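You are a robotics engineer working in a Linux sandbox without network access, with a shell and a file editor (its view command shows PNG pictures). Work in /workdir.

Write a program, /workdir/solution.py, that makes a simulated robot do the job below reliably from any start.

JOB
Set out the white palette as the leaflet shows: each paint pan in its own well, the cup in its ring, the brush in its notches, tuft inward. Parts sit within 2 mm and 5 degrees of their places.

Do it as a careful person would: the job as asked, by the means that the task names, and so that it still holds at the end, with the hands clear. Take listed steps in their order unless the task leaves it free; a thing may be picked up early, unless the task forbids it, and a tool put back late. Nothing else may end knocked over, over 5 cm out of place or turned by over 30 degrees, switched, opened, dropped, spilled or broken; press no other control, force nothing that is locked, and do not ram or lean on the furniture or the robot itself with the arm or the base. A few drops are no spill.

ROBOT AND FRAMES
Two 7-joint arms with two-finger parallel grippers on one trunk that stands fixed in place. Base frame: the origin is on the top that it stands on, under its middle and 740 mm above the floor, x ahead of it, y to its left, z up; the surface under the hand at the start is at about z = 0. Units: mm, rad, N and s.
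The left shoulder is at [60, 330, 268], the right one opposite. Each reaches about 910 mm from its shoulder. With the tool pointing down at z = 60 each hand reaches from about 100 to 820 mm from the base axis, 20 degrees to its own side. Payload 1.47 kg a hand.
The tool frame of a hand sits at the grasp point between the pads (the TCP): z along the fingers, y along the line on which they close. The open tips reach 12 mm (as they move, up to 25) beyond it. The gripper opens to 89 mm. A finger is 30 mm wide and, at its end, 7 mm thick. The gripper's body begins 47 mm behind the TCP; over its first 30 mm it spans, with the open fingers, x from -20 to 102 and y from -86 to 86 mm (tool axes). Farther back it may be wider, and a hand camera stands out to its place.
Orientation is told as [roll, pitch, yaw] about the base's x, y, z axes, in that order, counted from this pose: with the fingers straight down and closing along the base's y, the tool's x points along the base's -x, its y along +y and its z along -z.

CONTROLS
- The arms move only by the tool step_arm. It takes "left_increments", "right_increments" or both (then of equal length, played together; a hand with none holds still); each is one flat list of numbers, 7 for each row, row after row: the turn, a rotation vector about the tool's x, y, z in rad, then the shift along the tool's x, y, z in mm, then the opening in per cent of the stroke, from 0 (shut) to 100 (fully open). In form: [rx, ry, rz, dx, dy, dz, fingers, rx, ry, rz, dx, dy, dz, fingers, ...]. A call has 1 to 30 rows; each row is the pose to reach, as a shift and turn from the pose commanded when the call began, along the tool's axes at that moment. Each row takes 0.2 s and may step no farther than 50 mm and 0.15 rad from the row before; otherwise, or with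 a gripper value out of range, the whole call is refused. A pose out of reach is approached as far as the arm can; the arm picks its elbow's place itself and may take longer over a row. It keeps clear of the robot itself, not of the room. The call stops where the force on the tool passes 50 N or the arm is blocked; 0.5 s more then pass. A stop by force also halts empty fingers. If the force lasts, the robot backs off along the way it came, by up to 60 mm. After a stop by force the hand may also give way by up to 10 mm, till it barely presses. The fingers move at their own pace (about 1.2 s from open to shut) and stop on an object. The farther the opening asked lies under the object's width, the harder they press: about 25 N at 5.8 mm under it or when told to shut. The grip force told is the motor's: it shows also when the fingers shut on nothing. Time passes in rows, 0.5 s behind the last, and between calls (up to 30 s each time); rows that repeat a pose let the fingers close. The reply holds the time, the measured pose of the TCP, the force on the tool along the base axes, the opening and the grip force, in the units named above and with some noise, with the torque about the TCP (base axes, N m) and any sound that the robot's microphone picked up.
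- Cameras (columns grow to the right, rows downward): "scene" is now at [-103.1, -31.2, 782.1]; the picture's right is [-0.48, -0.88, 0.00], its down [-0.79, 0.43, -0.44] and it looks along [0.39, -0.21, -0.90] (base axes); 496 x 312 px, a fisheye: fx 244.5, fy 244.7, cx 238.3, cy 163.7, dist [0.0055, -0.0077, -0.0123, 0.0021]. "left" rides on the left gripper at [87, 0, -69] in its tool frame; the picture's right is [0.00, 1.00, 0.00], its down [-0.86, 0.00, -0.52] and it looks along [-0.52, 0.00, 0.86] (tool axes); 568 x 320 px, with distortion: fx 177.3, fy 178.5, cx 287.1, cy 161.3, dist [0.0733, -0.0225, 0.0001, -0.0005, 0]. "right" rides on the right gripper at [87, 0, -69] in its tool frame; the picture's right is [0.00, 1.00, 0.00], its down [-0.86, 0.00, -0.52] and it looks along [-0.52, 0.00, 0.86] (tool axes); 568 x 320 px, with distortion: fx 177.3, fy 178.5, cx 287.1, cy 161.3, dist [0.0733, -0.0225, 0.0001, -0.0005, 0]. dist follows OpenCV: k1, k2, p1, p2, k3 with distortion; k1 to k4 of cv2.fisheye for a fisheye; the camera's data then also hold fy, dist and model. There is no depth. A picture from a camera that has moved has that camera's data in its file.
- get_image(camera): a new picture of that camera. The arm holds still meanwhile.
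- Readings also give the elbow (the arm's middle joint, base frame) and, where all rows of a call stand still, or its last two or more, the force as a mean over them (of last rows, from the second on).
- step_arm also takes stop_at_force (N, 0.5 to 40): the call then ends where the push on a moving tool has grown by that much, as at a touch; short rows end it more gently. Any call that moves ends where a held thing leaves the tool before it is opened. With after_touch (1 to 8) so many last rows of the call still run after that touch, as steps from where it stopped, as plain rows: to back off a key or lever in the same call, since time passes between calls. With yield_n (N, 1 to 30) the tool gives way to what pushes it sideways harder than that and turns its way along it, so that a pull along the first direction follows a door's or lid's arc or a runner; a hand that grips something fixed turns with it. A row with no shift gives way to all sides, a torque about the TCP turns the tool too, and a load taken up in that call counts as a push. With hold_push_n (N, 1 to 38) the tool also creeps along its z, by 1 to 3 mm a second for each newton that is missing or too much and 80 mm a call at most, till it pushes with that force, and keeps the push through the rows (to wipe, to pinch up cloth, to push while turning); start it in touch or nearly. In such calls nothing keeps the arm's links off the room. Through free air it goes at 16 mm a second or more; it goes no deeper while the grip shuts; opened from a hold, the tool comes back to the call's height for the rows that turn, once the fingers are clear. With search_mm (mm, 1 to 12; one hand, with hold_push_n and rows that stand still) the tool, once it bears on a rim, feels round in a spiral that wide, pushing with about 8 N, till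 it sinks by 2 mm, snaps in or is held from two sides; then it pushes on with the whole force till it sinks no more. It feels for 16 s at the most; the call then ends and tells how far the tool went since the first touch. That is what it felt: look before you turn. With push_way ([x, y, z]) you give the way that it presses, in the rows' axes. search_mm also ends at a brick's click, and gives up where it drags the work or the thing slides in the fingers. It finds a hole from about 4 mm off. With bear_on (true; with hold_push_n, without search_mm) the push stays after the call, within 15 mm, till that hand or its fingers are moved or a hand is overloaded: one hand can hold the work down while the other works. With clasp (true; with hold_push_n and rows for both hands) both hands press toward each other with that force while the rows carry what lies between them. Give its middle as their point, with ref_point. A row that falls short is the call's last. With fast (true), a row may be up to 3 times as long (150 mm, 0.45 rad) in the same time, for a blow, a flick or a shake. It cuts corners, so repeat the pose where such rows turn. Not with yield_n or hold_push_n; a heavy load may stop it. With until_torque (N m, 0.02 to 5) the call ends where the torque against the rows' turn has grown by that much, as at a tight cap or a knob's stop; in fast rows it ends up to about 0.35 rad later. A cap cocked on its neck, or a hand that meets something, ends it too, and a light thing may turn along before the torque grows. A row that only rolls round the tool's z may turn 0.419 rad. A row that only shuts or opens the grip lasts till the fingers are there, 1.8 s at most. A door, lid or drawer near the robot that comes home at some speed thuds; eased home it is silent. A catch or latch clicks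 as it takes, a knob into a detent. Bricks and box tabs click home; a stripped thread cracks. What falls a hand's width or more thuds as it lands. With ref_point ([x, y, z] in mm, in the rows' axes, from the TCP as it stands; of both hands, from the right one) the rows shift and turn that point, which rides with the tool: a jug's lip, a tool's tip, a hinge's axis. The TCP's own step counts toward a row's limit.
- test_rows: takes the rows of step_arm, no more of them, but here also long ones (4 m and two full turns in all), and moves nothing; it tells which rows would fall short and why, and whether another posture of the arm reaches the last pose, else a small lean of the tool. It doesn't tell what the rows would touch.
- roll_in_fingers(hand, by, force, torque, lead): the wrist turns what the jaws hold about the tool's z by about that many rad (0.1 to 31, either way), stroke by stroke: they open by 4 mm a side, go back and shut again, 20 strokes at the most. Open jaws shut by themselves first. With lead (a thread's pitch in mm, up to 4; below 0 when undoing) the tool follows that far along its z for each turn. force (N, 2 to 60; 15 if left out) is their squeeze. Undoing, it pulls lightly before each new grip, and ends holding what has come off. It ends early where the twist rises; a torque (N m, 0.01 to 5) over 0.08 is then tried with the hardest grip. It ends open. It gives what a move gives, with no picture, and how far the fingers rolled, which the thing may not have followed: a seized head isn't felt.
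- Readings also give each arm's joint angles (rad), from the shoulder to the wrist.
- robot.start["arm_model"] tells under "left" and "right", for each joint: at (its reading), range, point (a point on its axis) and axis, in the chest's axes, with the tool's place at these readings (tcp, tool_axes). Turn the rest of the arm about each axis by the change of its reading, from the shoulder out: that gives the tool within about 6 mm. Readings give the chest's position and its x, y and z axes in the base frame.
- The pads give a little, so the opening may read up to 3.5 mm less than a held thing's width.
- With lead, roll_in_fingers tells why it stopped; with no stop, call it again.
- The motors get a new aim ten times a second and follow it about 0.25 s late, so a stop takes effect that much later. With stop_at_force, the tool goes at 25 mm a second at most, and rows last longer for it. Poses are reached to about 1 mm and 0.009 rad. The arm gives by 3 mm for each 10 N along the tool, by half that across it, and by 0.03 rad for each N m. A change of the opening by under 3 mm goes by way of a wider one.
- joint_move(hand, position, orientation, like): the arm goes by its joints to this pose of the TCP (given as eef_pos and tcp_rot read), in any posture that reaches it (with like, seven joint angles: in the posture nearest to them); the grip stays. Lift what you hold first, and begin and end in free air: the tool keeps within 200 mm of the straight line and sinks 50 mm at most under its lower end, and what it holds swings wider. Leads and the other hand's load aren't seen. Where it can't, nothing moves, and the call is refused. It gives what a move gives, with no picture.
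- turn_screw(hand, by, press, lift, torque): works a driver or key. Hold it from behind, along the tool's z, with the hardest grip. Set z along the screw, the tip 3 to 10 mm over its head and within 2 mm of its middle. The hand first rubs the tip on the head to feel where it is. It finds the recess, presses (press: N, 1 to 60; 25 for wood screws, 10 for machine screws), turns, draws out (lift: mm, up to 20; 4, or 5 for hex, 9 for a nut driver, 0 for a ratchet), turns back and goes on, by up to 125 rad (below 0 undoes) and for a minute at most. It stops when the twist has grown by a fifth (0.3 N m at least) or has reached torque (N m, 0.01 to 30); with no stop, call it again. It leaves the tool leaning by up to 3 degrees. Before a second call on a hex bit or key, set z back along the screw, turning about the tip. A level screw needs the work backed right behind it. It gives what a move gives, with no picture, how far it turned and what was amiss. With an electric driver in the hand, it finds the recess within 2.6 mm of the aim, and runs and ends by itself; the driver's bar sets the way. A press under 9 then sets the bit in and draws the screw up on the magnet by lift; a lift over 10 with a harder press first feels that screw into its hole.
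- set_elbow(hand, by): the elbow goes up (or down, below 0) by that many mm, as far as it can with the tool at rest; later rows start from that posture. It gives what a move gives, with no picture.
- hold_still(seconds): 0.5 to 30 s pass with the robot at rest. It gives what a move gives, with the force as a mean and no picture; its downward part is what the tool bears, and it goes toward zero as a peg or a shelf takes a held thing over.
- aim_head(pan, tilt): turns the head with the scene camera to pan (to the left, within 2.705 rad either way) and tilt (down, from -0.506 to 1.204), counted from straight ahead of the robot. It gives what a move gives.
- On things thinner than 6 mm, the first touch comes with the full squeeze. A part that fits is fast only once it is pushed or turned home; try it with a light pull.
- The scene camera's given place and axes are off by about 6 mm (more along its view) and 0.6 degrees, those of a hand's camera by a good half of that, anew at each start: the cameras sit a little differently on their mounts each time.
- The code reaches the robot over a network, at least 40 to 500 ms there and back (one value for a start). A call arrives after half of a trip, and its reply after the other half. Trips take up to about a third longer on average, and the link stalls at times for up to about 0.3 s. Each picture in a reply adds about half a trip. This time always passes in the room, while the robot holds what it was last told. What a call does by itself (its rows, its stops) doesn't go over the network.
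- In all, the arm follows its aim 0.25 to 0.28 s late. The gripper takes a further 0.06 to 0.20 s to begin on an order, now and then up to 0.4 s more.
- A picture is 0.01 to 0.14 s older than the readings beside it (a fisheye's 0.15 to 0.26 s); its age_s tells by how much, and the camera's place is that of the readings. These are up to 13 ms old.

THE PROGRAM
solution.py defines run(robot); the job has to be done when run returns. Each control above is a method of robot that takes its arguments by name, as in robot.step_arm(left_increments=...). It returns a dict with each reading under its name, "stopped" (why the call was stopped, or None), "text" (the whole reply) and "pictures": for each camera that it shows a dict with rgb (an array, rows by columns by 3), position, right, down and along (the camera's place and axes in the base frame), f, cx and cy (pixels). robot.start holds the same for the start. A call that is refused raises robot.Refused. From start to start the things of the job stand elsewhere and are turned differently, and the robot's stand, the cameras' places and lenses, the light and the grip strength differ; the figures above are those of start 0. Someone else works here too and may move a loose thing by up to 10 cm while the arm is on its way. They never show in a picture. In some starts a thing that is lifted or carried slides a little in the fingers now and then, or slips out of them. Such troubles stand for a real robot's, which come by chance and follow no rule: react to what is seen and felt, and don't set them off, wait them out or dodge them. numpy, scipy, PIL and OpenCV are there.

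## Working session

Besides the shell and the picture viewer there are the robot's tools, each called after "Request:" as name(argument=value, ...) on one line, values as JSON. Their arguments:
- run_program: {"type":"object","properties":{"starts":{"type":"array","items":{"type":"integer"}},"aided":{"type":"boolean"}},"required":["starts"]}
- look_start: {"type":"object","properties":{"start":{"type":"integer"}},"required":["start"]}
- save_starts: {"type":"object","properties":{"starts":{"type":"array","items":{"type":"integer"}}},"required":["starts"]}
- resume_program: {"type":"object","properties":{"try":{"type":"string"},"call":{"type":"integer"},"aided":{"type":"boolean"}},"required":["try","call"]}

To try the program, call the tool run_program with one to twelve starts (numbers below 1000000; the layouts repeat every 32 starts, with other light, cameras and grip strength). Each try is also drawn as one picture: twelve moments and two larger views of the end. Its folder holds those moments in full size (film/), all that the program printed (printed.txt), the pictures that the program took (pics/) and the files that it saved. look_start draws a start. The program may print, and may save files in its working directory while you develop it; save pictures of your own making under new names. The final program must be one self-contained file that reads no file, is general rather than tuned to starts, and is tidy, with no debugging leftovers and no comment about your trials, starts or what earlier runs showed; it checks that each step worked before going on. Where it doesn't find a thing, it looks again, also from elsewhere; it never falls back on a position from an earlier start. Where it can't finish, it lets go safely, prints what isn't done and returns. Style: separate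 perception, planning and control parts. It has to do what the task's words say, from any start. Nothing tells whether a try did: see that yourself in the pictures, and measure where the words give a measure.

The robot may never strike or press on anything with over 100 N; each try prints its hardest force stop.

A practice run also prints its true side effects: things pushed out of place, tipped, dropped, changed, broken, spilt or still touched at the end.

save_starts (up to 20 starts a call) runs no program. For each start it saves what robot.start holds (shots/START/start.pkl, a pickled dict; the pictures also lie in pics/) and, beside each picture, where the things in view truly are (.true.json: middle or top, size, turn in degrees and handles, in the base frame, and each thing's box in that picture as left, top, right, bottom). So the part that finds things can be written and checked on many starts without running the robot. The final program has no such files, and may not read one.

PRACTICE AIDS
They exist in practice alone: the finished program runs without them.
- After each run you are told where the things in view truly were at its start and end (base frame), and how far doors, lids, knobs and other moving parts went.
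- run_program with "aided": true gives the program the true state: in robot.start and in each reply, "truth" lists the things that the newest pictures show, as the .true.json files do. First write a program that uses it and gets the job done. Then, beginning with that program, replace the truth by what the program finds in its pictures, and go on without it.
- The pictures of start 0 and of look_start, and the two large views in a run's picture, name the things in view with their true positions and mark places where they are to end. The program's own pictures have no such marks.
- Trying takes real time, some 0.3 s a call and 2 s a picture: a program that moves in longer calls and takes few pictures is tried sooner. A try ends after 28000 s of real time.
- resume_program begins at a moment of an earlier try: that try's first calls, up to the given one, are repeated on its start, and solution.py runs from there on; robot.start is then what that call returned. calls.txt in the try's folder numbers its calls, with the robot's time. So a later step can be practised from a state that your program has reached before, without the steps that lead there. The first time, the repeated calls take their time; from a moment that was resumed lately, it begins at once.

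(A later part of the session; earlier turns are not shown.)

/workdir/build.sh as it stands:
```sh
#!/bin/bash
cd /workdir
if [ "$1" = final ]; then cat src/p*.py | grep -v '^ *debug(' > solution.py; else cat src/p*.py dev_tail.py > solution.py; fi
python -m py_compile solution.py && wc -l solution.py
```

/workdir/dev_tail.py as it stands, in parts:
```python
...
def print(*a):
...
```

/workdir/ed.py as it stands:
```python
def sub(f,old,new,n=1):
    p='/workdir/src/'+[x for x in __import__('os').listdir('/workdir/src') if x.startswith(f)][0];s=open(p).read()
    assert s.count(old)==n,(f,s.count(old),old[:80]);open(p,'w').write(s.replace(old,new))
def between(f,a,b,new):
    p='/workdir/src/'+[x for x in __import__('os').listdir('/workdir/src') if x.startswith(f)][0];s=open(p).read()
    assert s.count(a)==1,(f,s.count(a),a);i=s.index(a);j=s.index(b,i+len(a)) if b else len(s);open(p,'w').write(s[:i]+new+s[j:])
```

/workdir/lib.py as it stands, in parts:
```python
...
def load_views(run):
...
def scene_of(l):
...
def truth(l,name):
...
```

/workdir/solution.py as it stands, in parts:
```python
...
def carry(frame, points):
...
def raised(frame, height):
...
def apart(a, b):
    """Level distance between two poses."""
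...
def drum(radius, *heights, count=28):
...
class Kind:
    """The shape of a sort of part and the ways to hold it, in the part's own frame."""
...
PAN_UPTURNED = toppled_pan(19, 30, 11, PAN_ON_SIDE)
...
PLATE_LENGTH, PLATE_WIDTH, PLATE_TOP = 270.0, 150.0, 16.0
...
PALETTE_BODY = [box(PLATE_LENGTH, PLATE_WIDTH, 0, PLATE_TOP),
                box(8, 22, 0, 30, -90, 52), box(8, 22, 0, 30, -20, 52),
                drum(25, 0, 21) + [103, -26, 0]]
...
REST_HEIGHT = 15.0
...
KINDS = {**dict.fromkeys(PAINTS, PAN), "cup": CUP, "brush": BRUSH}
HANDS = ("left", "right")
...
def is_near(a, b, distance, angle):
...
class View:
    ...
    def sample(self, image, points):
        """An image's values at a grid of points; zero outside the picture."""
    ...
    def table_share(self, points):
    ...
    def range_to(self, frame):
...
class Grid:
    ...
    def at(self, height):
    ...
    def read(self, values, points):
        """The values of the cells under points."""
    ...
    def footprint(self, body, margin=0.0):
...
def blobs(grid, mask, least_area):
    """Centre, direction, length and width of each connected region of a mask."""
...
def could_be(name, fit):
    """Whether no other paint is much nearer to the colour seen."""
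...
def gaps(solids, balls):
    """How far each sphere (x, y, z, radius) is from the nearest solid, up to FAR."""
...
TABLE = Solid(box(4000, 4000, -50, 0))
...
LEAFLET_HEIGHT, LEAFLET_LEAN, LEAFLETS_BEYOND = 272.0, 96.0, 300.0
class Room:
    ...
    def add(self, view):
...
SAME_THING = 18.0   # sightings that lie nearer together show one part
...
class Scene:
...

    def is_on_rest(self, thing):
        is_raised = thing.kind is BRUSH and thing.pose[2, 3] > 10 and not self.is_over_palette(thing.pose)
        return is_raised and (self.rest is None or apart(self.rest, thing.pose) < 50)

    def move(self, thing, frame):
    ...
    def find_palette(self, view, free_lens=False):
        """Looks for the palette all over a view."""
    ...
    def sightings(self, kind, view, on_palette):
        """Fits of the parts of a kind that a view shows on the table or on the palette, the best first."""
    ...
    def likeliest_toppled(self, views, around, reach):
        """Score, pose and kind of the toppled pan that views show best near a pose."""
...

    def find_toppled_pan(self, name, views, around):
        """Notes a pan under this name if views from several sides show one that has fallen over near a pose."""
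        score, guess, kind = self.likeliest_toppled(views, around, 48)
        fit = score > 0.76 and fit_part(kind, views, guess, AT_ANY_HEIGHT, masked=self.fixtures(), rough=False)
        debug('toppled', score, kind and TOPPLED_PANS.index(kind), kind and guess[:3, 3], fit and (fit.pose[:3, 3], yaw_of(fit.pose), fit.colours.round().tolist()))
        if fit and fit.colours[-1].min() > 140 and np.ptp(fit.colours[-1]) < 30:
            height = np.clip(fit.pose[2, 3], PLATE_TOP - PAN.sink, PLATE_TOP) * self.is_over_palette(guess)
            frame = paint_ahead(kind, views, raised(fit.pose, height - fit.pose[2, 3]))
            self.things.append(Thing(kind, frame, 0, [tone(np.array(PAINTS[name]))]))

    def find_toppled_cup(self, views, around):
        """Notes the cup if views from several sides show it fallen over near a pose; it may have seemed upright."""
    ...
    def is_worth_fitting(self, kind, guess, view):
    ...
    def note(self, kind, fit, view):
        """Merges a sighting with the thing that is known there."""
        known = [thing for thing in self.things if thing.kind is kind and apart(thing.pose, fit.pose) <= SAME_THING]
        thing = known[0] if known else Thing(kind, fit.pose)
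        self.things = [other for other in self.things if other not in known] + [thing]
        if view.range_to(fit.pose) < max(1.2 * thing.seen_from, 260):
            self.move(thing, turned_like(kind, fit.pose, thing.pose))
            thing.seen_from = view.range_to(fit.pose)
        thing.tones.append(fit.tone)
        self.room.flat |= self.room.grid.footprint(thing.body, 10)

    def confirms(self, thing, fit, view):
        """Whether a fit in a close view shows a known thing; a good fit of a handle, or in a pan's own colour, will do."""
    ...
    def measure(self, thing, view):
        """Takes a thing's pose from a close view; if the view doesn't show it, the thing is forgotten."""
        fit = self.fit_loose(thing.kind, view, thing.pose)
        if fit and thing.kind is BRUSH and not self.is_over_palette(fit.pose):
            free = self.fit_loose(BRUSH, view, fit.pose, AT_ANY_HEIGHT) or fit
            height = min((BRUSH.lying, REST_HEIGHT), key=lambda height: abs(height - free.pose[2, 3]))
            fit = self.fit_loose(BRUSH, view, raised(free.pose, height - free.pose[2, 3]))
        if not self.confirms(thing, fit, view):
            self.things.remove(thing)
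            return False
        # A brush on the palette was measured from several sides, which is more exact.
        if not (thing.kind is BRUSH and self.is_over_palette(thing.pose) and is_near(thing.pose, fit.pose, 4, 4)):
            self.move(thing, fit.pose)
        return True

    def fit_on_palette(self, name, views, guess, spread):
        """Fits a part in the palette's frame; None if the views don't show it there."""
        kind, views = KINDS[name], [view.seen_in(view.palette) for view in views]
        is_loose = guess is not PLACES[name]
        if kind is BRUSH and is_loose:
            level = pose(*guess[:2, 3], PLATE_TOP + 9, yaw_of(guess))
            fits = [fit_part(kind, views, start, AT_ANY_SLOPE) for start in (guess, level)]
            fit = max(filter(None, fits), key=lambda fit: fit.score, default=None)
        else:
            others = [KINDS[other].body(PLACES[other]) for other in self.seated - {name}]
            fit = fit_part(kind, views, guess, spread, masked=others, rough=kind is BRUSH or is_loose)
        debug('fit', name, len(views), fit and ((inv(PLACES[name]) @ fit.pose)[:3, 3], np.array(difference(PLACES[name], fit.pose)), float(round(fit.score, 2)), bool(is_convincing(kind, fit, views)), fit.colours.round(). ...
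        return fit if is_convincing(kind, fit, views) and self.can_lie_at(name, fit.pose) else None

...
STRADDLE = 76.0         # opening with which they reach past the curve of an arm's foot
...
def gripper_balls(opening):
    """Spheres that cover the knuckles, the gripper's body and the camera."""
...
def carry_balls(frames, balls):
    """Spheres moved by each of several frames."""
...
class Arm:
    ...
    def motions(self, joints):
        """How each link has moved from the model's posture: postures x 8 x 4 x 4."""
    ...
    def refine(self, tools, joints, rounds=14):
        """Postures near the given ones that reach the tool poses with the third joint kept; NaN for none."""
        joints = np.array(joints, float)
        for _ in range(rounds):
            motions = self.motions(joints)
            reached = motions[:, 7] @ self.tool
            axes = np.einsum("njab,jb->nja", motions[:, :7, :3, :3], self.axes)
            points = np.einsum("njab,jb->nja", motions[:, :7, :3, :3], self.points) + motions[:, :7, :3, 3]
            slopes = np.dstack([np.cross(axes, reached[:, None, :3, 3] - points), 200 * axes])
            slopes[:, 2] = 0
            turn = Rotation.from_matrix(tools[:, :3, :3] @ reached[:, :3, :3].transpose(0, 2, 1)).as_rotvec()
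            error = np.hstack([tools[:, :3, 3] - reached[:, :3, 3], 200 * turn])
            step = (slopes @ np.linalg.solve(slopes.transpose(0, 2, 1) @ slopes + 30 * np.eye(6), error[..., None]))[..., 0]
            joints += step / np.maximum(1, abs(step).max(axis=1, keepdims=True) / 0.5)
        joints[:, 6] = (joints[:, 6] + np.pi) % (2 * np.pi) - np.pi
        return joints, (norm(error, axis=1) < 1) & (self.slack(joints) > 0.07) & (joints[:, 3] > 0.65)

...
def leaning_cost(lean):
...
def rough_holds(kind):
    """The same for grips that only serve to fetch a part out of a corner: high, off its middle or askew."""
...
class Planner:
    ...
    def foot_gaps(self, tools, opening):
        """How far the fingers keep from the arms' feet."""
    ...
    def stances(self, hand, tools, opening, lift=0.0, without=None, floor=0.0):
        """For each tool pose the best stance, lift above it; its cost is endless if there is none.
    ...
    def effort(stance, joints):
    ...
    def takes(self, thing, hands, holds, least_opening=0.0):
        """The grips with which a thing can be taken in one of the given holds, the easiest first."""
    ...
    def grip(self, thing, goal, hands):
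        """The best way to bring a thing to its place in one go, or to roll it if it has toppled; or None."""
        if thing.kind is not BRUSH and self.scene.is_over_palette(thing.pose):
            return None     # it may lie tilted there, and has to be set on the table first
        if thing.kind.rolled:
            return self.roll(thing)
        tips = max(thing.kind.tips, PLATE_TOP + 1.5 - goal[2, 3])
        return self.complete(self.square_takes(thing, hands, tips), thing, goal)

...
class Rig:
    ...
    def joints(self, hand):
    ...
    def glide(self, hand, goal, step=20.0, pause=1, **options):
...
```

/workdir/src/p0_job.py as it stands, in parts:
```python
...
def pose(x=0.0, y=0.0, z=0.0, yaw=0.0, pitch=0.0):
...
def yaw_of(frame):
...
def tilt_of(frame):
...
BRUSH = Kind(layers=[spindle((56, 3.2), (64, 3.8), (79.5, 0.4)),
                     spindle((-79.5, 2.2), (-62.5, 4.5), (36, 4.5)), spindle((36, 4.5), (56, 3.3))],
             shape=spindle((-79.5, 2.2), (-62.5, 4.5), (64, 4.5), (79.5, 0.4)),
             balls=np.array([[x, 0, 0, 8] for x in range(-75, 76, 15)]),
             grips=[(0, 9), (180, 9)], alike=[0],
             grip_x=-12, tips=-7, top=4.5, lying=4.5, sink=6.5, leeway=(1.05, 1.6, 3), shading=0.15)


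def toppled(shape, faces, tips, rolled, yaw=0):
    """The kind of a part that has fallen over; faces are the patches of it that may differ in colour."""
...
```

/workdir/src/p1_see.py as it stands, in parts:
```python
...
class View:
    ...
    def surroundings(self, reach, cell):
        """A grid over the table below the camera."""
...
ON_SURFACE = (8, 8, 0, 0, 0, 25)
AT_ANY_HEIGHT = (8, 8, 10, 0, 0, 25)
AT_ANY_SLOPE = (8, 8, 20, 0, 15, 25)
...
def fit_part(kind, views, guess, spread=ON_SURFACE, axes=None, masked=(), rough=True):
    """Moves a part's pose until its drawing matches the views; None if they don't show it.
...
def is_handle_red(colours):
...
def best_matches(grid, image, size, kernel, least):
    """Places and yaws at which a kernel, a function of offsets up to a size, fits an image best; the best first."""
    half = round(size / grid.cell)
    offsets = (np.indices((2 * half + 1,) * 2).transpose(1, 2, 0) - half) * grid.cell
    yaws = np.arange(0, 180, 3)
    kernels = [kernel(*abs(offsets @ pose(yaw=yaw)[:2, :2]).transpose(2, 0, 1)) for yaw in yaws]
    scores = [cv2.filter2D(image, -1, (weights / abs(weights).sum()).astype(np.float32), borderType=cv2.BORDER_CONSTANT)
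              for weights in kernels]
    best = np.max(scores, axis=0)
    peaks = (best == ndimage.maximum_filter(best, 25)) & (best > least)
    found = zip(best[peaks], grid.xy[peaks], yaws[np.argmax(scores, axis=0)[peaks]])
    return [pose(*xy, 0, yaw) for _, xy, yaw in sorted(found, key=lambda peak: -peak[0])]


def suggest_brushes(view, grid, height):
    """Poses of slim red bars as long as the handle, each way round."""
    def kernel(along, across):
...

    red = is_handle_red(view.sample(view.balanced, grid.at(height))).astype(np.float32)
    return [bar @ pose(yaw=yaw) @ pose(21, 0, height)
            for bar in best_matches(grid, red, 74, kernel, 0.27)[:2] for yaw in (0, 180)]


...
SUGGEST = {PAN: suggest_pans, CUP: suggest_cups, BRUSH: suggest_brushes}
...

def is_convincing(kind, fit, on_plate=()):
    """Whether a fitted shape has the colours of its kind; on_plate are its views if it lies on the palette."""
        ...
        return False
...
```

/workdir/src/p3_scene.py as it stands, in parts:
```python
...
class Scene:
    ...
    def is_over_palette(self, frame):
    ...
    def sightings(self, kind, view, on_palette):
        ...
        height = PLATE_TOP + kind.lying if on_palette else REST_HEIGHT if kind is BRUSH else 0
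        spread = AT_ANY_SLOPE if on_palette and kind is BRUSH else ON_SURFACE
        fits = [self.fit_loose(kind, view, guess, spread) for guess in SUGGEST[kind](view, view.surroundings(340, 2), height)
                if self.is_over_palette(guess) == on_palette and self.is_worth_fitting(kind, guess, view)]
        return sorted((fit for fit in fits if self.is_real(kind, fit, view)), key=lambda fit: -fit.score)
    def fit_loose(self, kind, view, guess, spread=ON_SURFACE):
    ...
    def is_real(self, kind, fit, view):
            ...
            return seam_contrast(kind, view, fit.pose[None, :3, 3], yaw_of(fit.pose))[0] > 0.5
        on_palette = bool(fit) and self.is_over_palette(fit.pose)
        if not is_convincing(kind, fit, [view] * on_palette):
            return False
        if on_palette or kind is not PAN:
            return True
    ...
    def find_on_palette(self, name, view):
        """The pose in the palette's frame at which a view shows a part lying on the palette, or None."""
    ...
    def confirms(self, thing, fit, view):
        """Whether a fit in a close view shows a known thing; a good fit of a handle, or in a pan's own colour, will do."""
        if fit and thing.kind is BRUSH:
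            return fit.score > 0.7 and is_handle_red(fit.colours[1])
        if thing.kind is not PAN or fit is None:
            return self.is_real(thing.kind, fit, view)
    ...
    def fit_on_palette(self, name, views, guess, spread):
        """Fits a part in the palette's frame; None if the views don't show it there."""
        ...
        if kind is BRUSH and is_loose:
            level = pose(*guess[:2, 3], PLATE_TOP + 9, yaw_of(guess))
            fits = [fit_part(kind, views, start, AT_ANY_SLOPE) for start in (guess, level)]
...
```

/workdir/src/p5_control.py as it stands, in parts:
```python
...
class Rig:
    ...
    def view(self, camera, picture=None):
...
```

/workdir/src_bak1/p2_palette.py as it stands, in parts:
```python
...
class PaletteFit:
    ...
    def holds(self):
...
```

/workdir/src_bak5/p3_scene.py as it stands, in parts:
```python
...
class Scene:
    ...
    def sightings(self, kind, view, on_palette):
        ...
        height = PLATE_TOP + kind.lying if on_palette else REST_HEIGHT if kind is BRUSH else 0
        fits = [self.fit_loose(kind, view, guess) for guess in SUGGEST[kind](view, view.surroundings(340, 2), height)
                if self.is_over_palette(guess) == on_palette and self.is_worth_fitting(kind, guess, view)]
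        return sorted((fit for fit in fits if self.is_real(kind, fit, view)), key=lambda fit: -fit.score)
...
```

View /workdir/v/a.png

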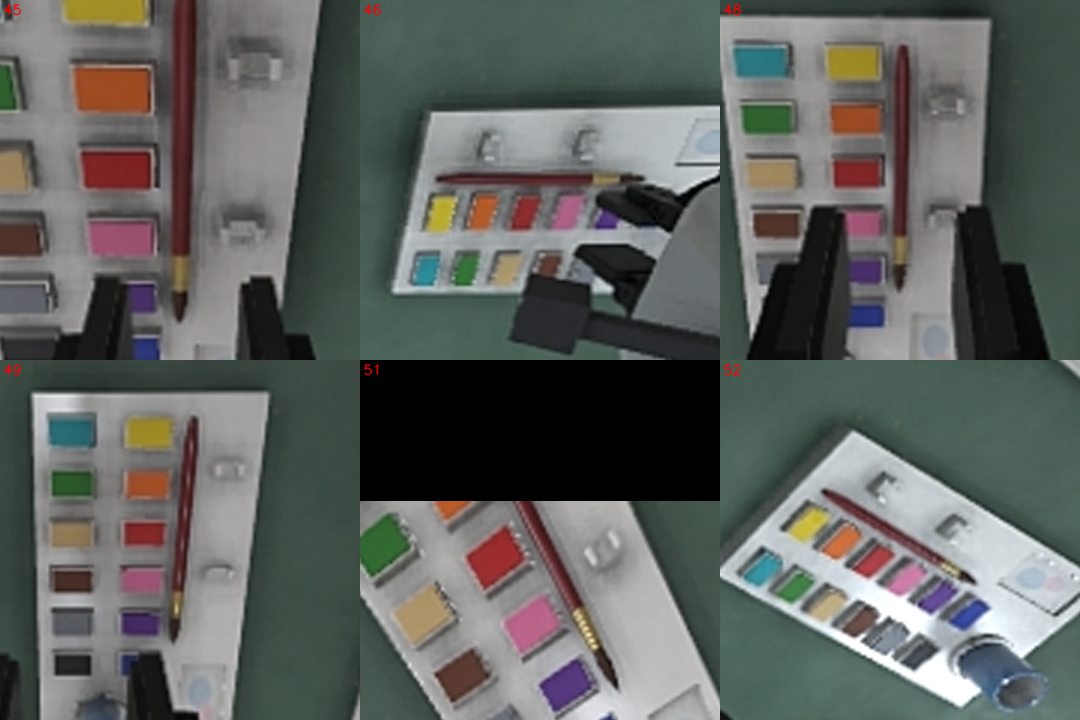

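```bash
cd /workdir && python - <<'E'
from ed import *
sub('p3','''        spread = AT_ANY_SLOPE if on_palette and kind is BRUSH else ON_SURFACE
        fits = [self.fit_loose(kind, view, guess, spread) for guess in SUGGEST[kind](view, view.surroundings(340, 2), height)
''','''        fits = [self.fit_loose(kind, view, guess) for guess in SUGGEST[kind](view, view.surroundings(340, 2), height)
''')
between('p3','            level = pose(*guess','        else:\n            others','''            fits = [fit_part(kind, views, start, AT_ANY_SLOPE) for start in (guess, guess @ END_FOR_END)]
            fit = max((fit for fit in fits if is_convincing(kind, fit)), key=lambda fit: fit.score, default=None)
''')
sub('p3','''        on_palette = bool(fit) and self.is_over_palette(fit.pose)
''','''        on_palette = bool(fit) and self.is_over_palette(fit.pose)
        if on_palette and kind is BRUSH:
            return is_handle(fit)
''')
sub('p3','''        if fit and thing.kind is BRUSH:
            return fit.score > 0.7 and is_handle_red(fit.colours[1])
''','''        if fit and thing.kind is BRUSH:
            return is_handle(fit)
''')
sub('p1','''def is_convincing(''','''def is_handle(fit):
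    """Whether a fitted brush lies on the handle, whichever way round."""
    return fit.score > 0.7 and is_handle_red(fit.colours[1])


def is_convincing(''')
sub('p1','''    return [bar @ pose(yaw=yaw) @ pose(21, 0, height)
            for bar in best_matches(grid, red, 74, kernel, 0.27)[:2] for yaw in (0, 180)]''','''    bars = [bar @ pose(-HANDLE_MIDDLE, 0, height) for bar in best_matches(grid, red, 74, kernel, 0.27)[:2]]
    return bars + [bar @ END_FOR_END for bar in bars]''')
sub('p0','''leeway=(1.05, 1.6, 3), shading=0.15)
''','''leeway=(1.05, 1.6, 3), shading=0.15)
HANDLE_MIDDLE = -21.0
END_FOR_END = pose(2 * HANDLE_MIDDLE, yaw=180)
''')
sub('p1','''    peaks = (best == ndimage.maximum_filter(best, 25)) & (best > least)
''','''    best += np.linspace(0, 1e-4, best.size).reshape(best.shape)     # breaks ties
    peaks = (best == ndimage.maximum_filter(best, 25)) & (best > least)
''')
E
cat > t55.py <<'E'
from lib import *
for run,sets in [('034_start13',[(64,66,67),(67,70,66),(66,67,70),(70,64,66),(4,5,6,7)]),('035_start13',[(48,49,52),(49,51,52),(5,6,7,8),(22,23,24,25)]),('033_start13',[(47,48,49,50),(52,53,54,55)]),('032_start13',[(20,21,23,26)])]:
  L=load_views(run)
  for ns in sets:
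    sc=scene_of(L[ns[0]]);sc.things=[];sc.seated.discard('brush');vs=[L[n]['v'] for n in ns]
    for v in vs: v.palette=sc.palette
    g=sc.find_on_palette('brush',vs[0]);t0=time.time()
    f=g is not None and sc.fit_on_palette('brush',vs[-3:],g,AT_ANY_HEIGHT);t=truth(L[ns[0]],'colour brush')
    print(run,ns,g is not None,f and ((sc.palette@f.pose)[:3,3].round(1),round(yaw_of(sc.palette@f.pose)),round(tilt_of(f.pose)),round(float(f.score),2)),t and (t['centre'],t['tilt']),round(time.time()-t0,1))
E
python t55.py
```

```text
034_start13 (64, 66, 67) True (array([295.8, -35. ,  46.6]), -136, 20, 0.93) ([295.0, -36.0, 45.0], 70) 2.9
034_start13 (67, 70, 66) True (array([296.1, -34.8,  47. ]), -136, 20, 0.92) ([295.0, -36.0, 45.0], 70) 3.1
034_start13 (66, 67, 70) True None ([295.0, -36.0, 45.0], 70) 3.3
034_start13 (70, 64, 66) True (array([294.4, -35.2,  44.8]), -136, 20, 0.91) ([295.0, -36.0, 45.0], 70) 2.4
034_start13 (4, 5, 6, 7) True (array([337.7,  76.3,  30.9]), -83, 9, 0.94) ([337.0, 75.0, 31.0], 81) 3.2
035_start13 (48, 49, 52) True (array([321.9,  70.9,  18.6]), -91, 1, 0.77) ([321.0, 72.0, 21.0], 90) 2.1
035_start13 (49, 51, 52) True (array([322.4,  72.6,  17.2]), -91, 1, 0.78) ([321.0, 72.0, 21.0], 90) 2.1
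035_start13 (5, 6, 7, 8) True (array([299.3, -30.3,  44.1]), -132, 19, 0.96) ([299.0, -31.0, 44.0], 71) 3.2
035_start13 (22, 23, 24, 25) True (array([371.3,  82.4,  20.8]), -146, 13, 0.96) ([371.0, 82.0, 20.0], 77) 2.2
033_start13 (47, 48, 49, 50) True (array([318. ,  73.7,  22.3]), -87, 0, 0.88) ([318.0, 72.0, 21.0], 90) 2.0
033_start13 (52, 53, 54, 55) True (array([317.9,  73.3,  22.1]), -87, 0, 0.87) ([318.0, 72.0, 21.0], 90) 1.7
032_start13 (20, 21, 23, 26) True (array([269.3,  57.6,  28.8]), -63, 1, 0.85) ([269.0, 56.0, 28.0], 90) 2.1
```

```bash
cd /workdir && python - <<'E'
from ed import *
between('p3','''        fit = self.fit_loose(thing.kind, view, thing.pose)
        if fit and thing.kind is BRUSH and not''','    def fit_on_palette','''        fit = self.fit_loose(thing.kind, view, thing.pose)
        is_exact = self.is_brush_on_palette(thing)
        if fit and thing.kind is BRUSH and not is_exact:
            free = self.fit_loose(BRUSH, view, fit.pose, AT_ANY_HEIGHT) or fit
            height = min((BRUSH.lying, REST_HEIGHT), key=lambda height: abs(height - free.pose[2, 3]))
            fit = self.fit_loose(BRUSH, view, raised(free.pose, height - free.pose[2, 3]))
        if not self.confirms(thing, fit, view):
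            self.things.remove(thing)
            return False
        if not (is_exact and is_near(thing.pose, fit.pose, 4, 4)):
            self.move(thing, fit.pose)
        return True

''')
sub('p3','''    def is_on_rest(self, thing):
        is_raised = thing.kind is BRUSH and thing.pose[2, 3] > 10 and not self.is_over_palette(thing.pose)
''','''    def is_brush_on_palette(self, thing):
        """Whether a thing is the brush, lying or leaning on the palette, where it was measured from several sides."""
        return thing.kind is BRUSH and (self.is_over_palette(thing.pose) or tilt_of(thing.pose) > 3)

    def is_on_rest(self, thing):
        is_raised = thing.kind is BRUSH and thing.pose[2, 3] > 10 and not self.is_brush_on_palette(thing)
''')
sub('p3','''        if view.range_to(fit.pose) < max(1.2 * thing.seen_from, 260):''','''        if view.range_to(fit.pose) < max(1.2 * thing.seen_from, 260) and not self.is_brush_on_palette(thing):''')
E
./build.sh final; awk 'length>120{print FILENAME":"FNR": "$0}' src/p*.py | grep -v "debug(" ; python -m pyflakes solution.py 2>&1 | head; python - <<'E'
import ast,re
s=open('/workdir/solution.py').read();t=ast.parse(s)
names=set()
for n in ast.walk(t):
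    if isinstance(n,(ast.FunctionDef,ast.ClassDef)): names.add(n.name)
for n in t.body:
    if isinstance(n,ast.Assign):
        for x in ast.walk(n.targets[0]):
            if isinstance(x,ast.Name): names.add(x.id)
    if isinstance(n,(ast.Import,ast.ImportFrom)):
        for a in n.names: names.add(a.asname or a.name)
print([n for n in names if len(re.findall(r'\b'+n+r'\b',s))<2])
E
```

```text
2294 solution.py
src/p0_job.py:126:     return Kind(layers=[shape, *faces], shape=shape, balls=np.array([[0, 0, height / 2, norm([depth, width, height]) / 2]]),
src/p3_scene.py:67:                 section = [(front, 0), (front, step), (ridge, LEAFLET_HEIGHT), (self.back, LEAFLET_HEIGHT), (self.back, 0)]
src/p3_scene.py:129:         bodies = [thing.body for thing in self.things if thing.kind is not kind or apart(thing.pose, frame) > SAME_THING]
src/p3_scene.py:216:         frames = [inv(self.palette) @ fit.pose for fit in self.sightings(KINDS[name], view, True) if could_be(name, fit)]
src/p3_scene.py:234:         white = (view.sample(view.white, grid.at(PLATE_TOP)) > 0.5) & ~grid.footprint(carry(self.palette, PALETTE_BODY[0]), 6)
src/p3_scene.py:237:                 and view.table_share(carry(place, drum(32, 0))) > 0.4 and self.likeliest_toppled([view], place, 16)[0] > 0.85]
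src/p3_scene.py:289:         """Whether a fit in a close view shows a known thing; a good fit of a handle, or in a pan's own colour, will do."""
src/p4_plan.py:79:                  [(elbow + 55 * across_elbow, 50), (wrist - 282 * fore + 35 * across_elbow, 48), (wrist - 222 * fore, 48)],
src/p4_plan.py:102:         links = np.einsum("nmab,mb->nma", motions[:, self.link_of, :3], np.c_[self.shape[:, :3], np.ones(len(self.shape))])
src/p4_plan.py:122:             step = (slopes @ np.linalg.solve(slopes.transpose(0, 2, 1) @ slopes + 30 * np.eye(6), error[..., None]))[..., 0]
src/p4_plan.py:220:                 holds.append((width, hold, leaning_cost(lean) + 3 * askew + 3 * shift / max(shifts) * np.sign(shift) + 60 / area))
src/p4_plan.py:290:         hindered = gaps(low + self.scene.room.solids + [TABLE], carry_balls(tools, gripper_balls(opening))).min(axis=1) < 5
src/p4_plan.py:430:                  or self.takes(thing, HANDS, rough_holds(kind)) or self.takes(thing, HANDS, rough_holds(kind), STRADDLE))
src/p4_plan.py:525:         shifts = self.random.uniform([-120, -250, 0], [300, 250, 200], (count, 3)) * self.random.uniform(0.2, 1, (count, 1))
src/p5_control.py:228:         for stance in sorted(stances, key=lambda stance: stance.cost + self.planner.effort(stance, self.rig.joints(stance.hand)))[:3]:
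src/p5_control.py:291:                 if scene.find_palette(view, free_lens=True) and (len(views) < 2 or not is_near(before, scene.palette, 10, 3)):
src/p5_control.py:332:                     scene.find_toppled_cup(views, place) if name == "cup" else scene.find_toppled_pan(name, views, place)
src/p5_control.py:367:         if not (rig.glide(hand, raised(goal, 12), 10, 0, stop_at_force=4) and rig.glide(hand, goal, 4, stop_at_force=4)):
python3.13: No module named pyflakes
['run']
```

```bash
cd /workdir && python - <<'E'
from ed import *
sub('p0','''    return Kind(layers=[shape, *faces], shape=shape, balls=np.array([[0, 0, height / 2, norm([depth, width, height]) / 2]]),
''','''    ball = [0, 0, height / 2, norm(shape - [0, 0, height / 2], axis=1).max()]
    return Kind(layers=[shape, *faces], shape=shape, balls=np.array([ball]),
''')
sub('p3','''                section = [(front, 0), (front, step), (ridge, LEAFLET_HEIGHT), (self.back, LEAFLET_HEIGHT), (self.back, 0)]
''','''                section = [(front, 0), (front, step), (ridge, LEAFLET_HEIGHT),
                           (self.back, LEAFLET_HEIGHT), (self.back, 0)]
''')
sub('p3','''        bodies = [thing.body for thing in self.things if thing.kind is not kind or apart(thing.pose, frame) > SAME_THING]
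''','''        bodies = [thing.body for thing in self.things
                  if thing.kind is not kind or apart(thing.pose, frame) > SAME_THING]
''')
sub('p3','''        frames = [inv(self.palette) @ fit.pose for fit in self.sightings(KINDS[name], view, True) if could_be(name, fit)]
''','''        fits = self.sightings(KINDS[name], view, True)
        frames = [inv(self.palette) @ fit.pose for fit in fits if could_be(name, fit)]
''')
between('p3','        white = (view.sample(view.white, grid.at(PLATE_TOP)) > 0.5)','    def find_toppled_pan','''        plate = grid.footprint(carry(self.palette, PALETTE_BODY[0]), 6)
        white = (view.sample(view.white, grid.at(PLATE_TOP)) > 0.5) & ~plate
        places = [pose(*centre) for centre, _, length, _ in blobs(grid, white, 120) if length < 50]
        return [place for place in places if self.is_worth_fitting(PAN_UPTURNED, place, view)
                and view.table_share(carry(place, drum(32, 0))) > 0.4
                and self.likeliest_toppled([view], place, 16)[0] > 0.85]

''')
sub('p3','''"""Whether a fit in a close view shows a known thing; a good fit of a handle, or in a pan's own colour, will do."""''','''"""Whether a fit in a close view shows a known thing; the handle alone, or a pan's own colour, will do."""''')
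sub('p4','''                 [(elbow + 55 * across_elbow, 50), (wrist - 282 * fore + 35 * across_elbow, 48), (wrist - 222 * fore, 48)],
''','''                 [(elbow + 55 * across_elbow, 50), (wrist - 282 * fore + 35 * across_elbow, 48),
                  (wrist - 222 * fore, 48)],
''')
sub('p4','''        links = np.einsum("nmab,mb->nma", motions[:, self.link_of, :3], np.c_[self.shape[:, :3], np.ones(len(self.shape))])
''','''        centres = np.c_[self.shape[:, :3], np.ones(len(self.shape))]
        links = np.einsum("nmab,mb->nma", motions[:, self.link_of, :3], centres)
''')
sub('p4','''            step = (slopes @ np.linalg.solve(slopes.transpose(0, 2, 1) @ slopes + 30 * np.eye(6), error[..., None]))[..., 0]
''','''            damped = slopes.transpose(0, 2, 1) @ slopes + 30 * np.eye(6)
            step = (slopes @ np.linalg.solve(damped, error[..., None]))[..., 0]
''')
sub('p4','''        """Postures near the given ones that reach the tool poses with the third joint kept; NaN for none."""''','''        """Postures near the given ones, with the third joint kept, for some tool poses; and which reach them."""''')
sub('p4','''                holds.append((width, hold, leaning_cost(lean) + 3 * askew + 3 * shift / max(shifts) * np.sign(shift) + 60 / area))
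''','''                holds.append((width, hold, leaning_cost(lean) + 3 * askew + 3 * abs(shift) / max(shifts) + 60 / area))
''')
sub('p4','''        hindered = gaps(low + self.scene.room.solids + [TABLE], carry_balls(tools, gripper_balls(opening))).min(axis=1) < 5
        tool_costs[hindered | (self.foot_gaps(raised(tools, lift), opening) < 0)] = np.inf
''','''        body_gaps = gaps(low + self.scene.room.solids + [TABLE], carry_balls(tools, gripper_balls(opening)))
        tool_costs[(body_gaps.min(axis=1) < 5) | (self.foot_gaps(raised(tools, lift), opening) < 0)] = np.inf
''')
sub('p4','''                 or self.takes(thing, HANDS, rough_holds(kind)) or self.takes(thing, HANDS, rough_holds(kind), STRADDLE))
''','''                 or self.takes(thing, HANDS, rough_holds(kind))
                 or self.takes(thing, HANDS, rough_holds(kind), STRADDLE))
''')
sub('p4','''        shifts = self.random.uniform([-120, -250, 0], [300, 250, 200], (count, 3)) * self.random.uniform(0.2, 1, (count, 1))
''','''        shifts = self.random.uniform([-120, -250, 0], [300, 250, 200], (count, 3))
        shifts *= self.random.uniform(0.2, 1, (count, 1))
''')
sub('p4','''        """The best way to bring a thing to its place in one go, or to roll it if it has toppled; or None."""''','''        """The best way to bring a thing to its place in one go, or to roll it if it has toppled; None for none."""''')
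sub('p5','''        for stance in sorted(stances, key=lambda stance: stance.cost + self.planner.effort(stance, self.rig.joints(stance.hand)))[:3]:
''','''        stances.sort(key=lambda stance: stance.cost + self.planner.effort(stance, self.rig.joints(stance.hand)))
        for stance in stances[:3]:
''')
sub('p5','''                if scene.find_palette(view, free_lens=True) and (len(views) < 2 or not is_near(before, scene.palette, 10, 3)):
''','''                is_found = scene.find_palette(view, free_lens=True)
                if is_found and (len(views) < 2 or not is_near(before, scene.palette, 10, 3)):
''')
sub('p5','''                    scene.find_toppled_cup(views, place) if name == "cup" else scene.find_toppled_pan(name, views, place)
''','''                    if name == "cup":
                        scene.find_toppled_cup(views, place)
                    else:
                        scene.find_toppled_pan(name, views, place)
''')
sub('p5','''        if not (rig.glide(hand, raised(goal, 12), 10, 0, stop_at_force=4) and rig.glide(hand, goal, 4, stop_at_force=4)):
''','''        if not (rig.glide(hand, raised(goal, 12), 10, 0, stop_at_force=4)
                and rig.glide(hand, goal, 4, stop_at_force=4)):
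''')
E
./build.sh final; awk 'length>120{print FILENAME":"FNR": "$0}' solution.py; ./build.sh
```

```text
2311 solution.py
2377 solution.py
```

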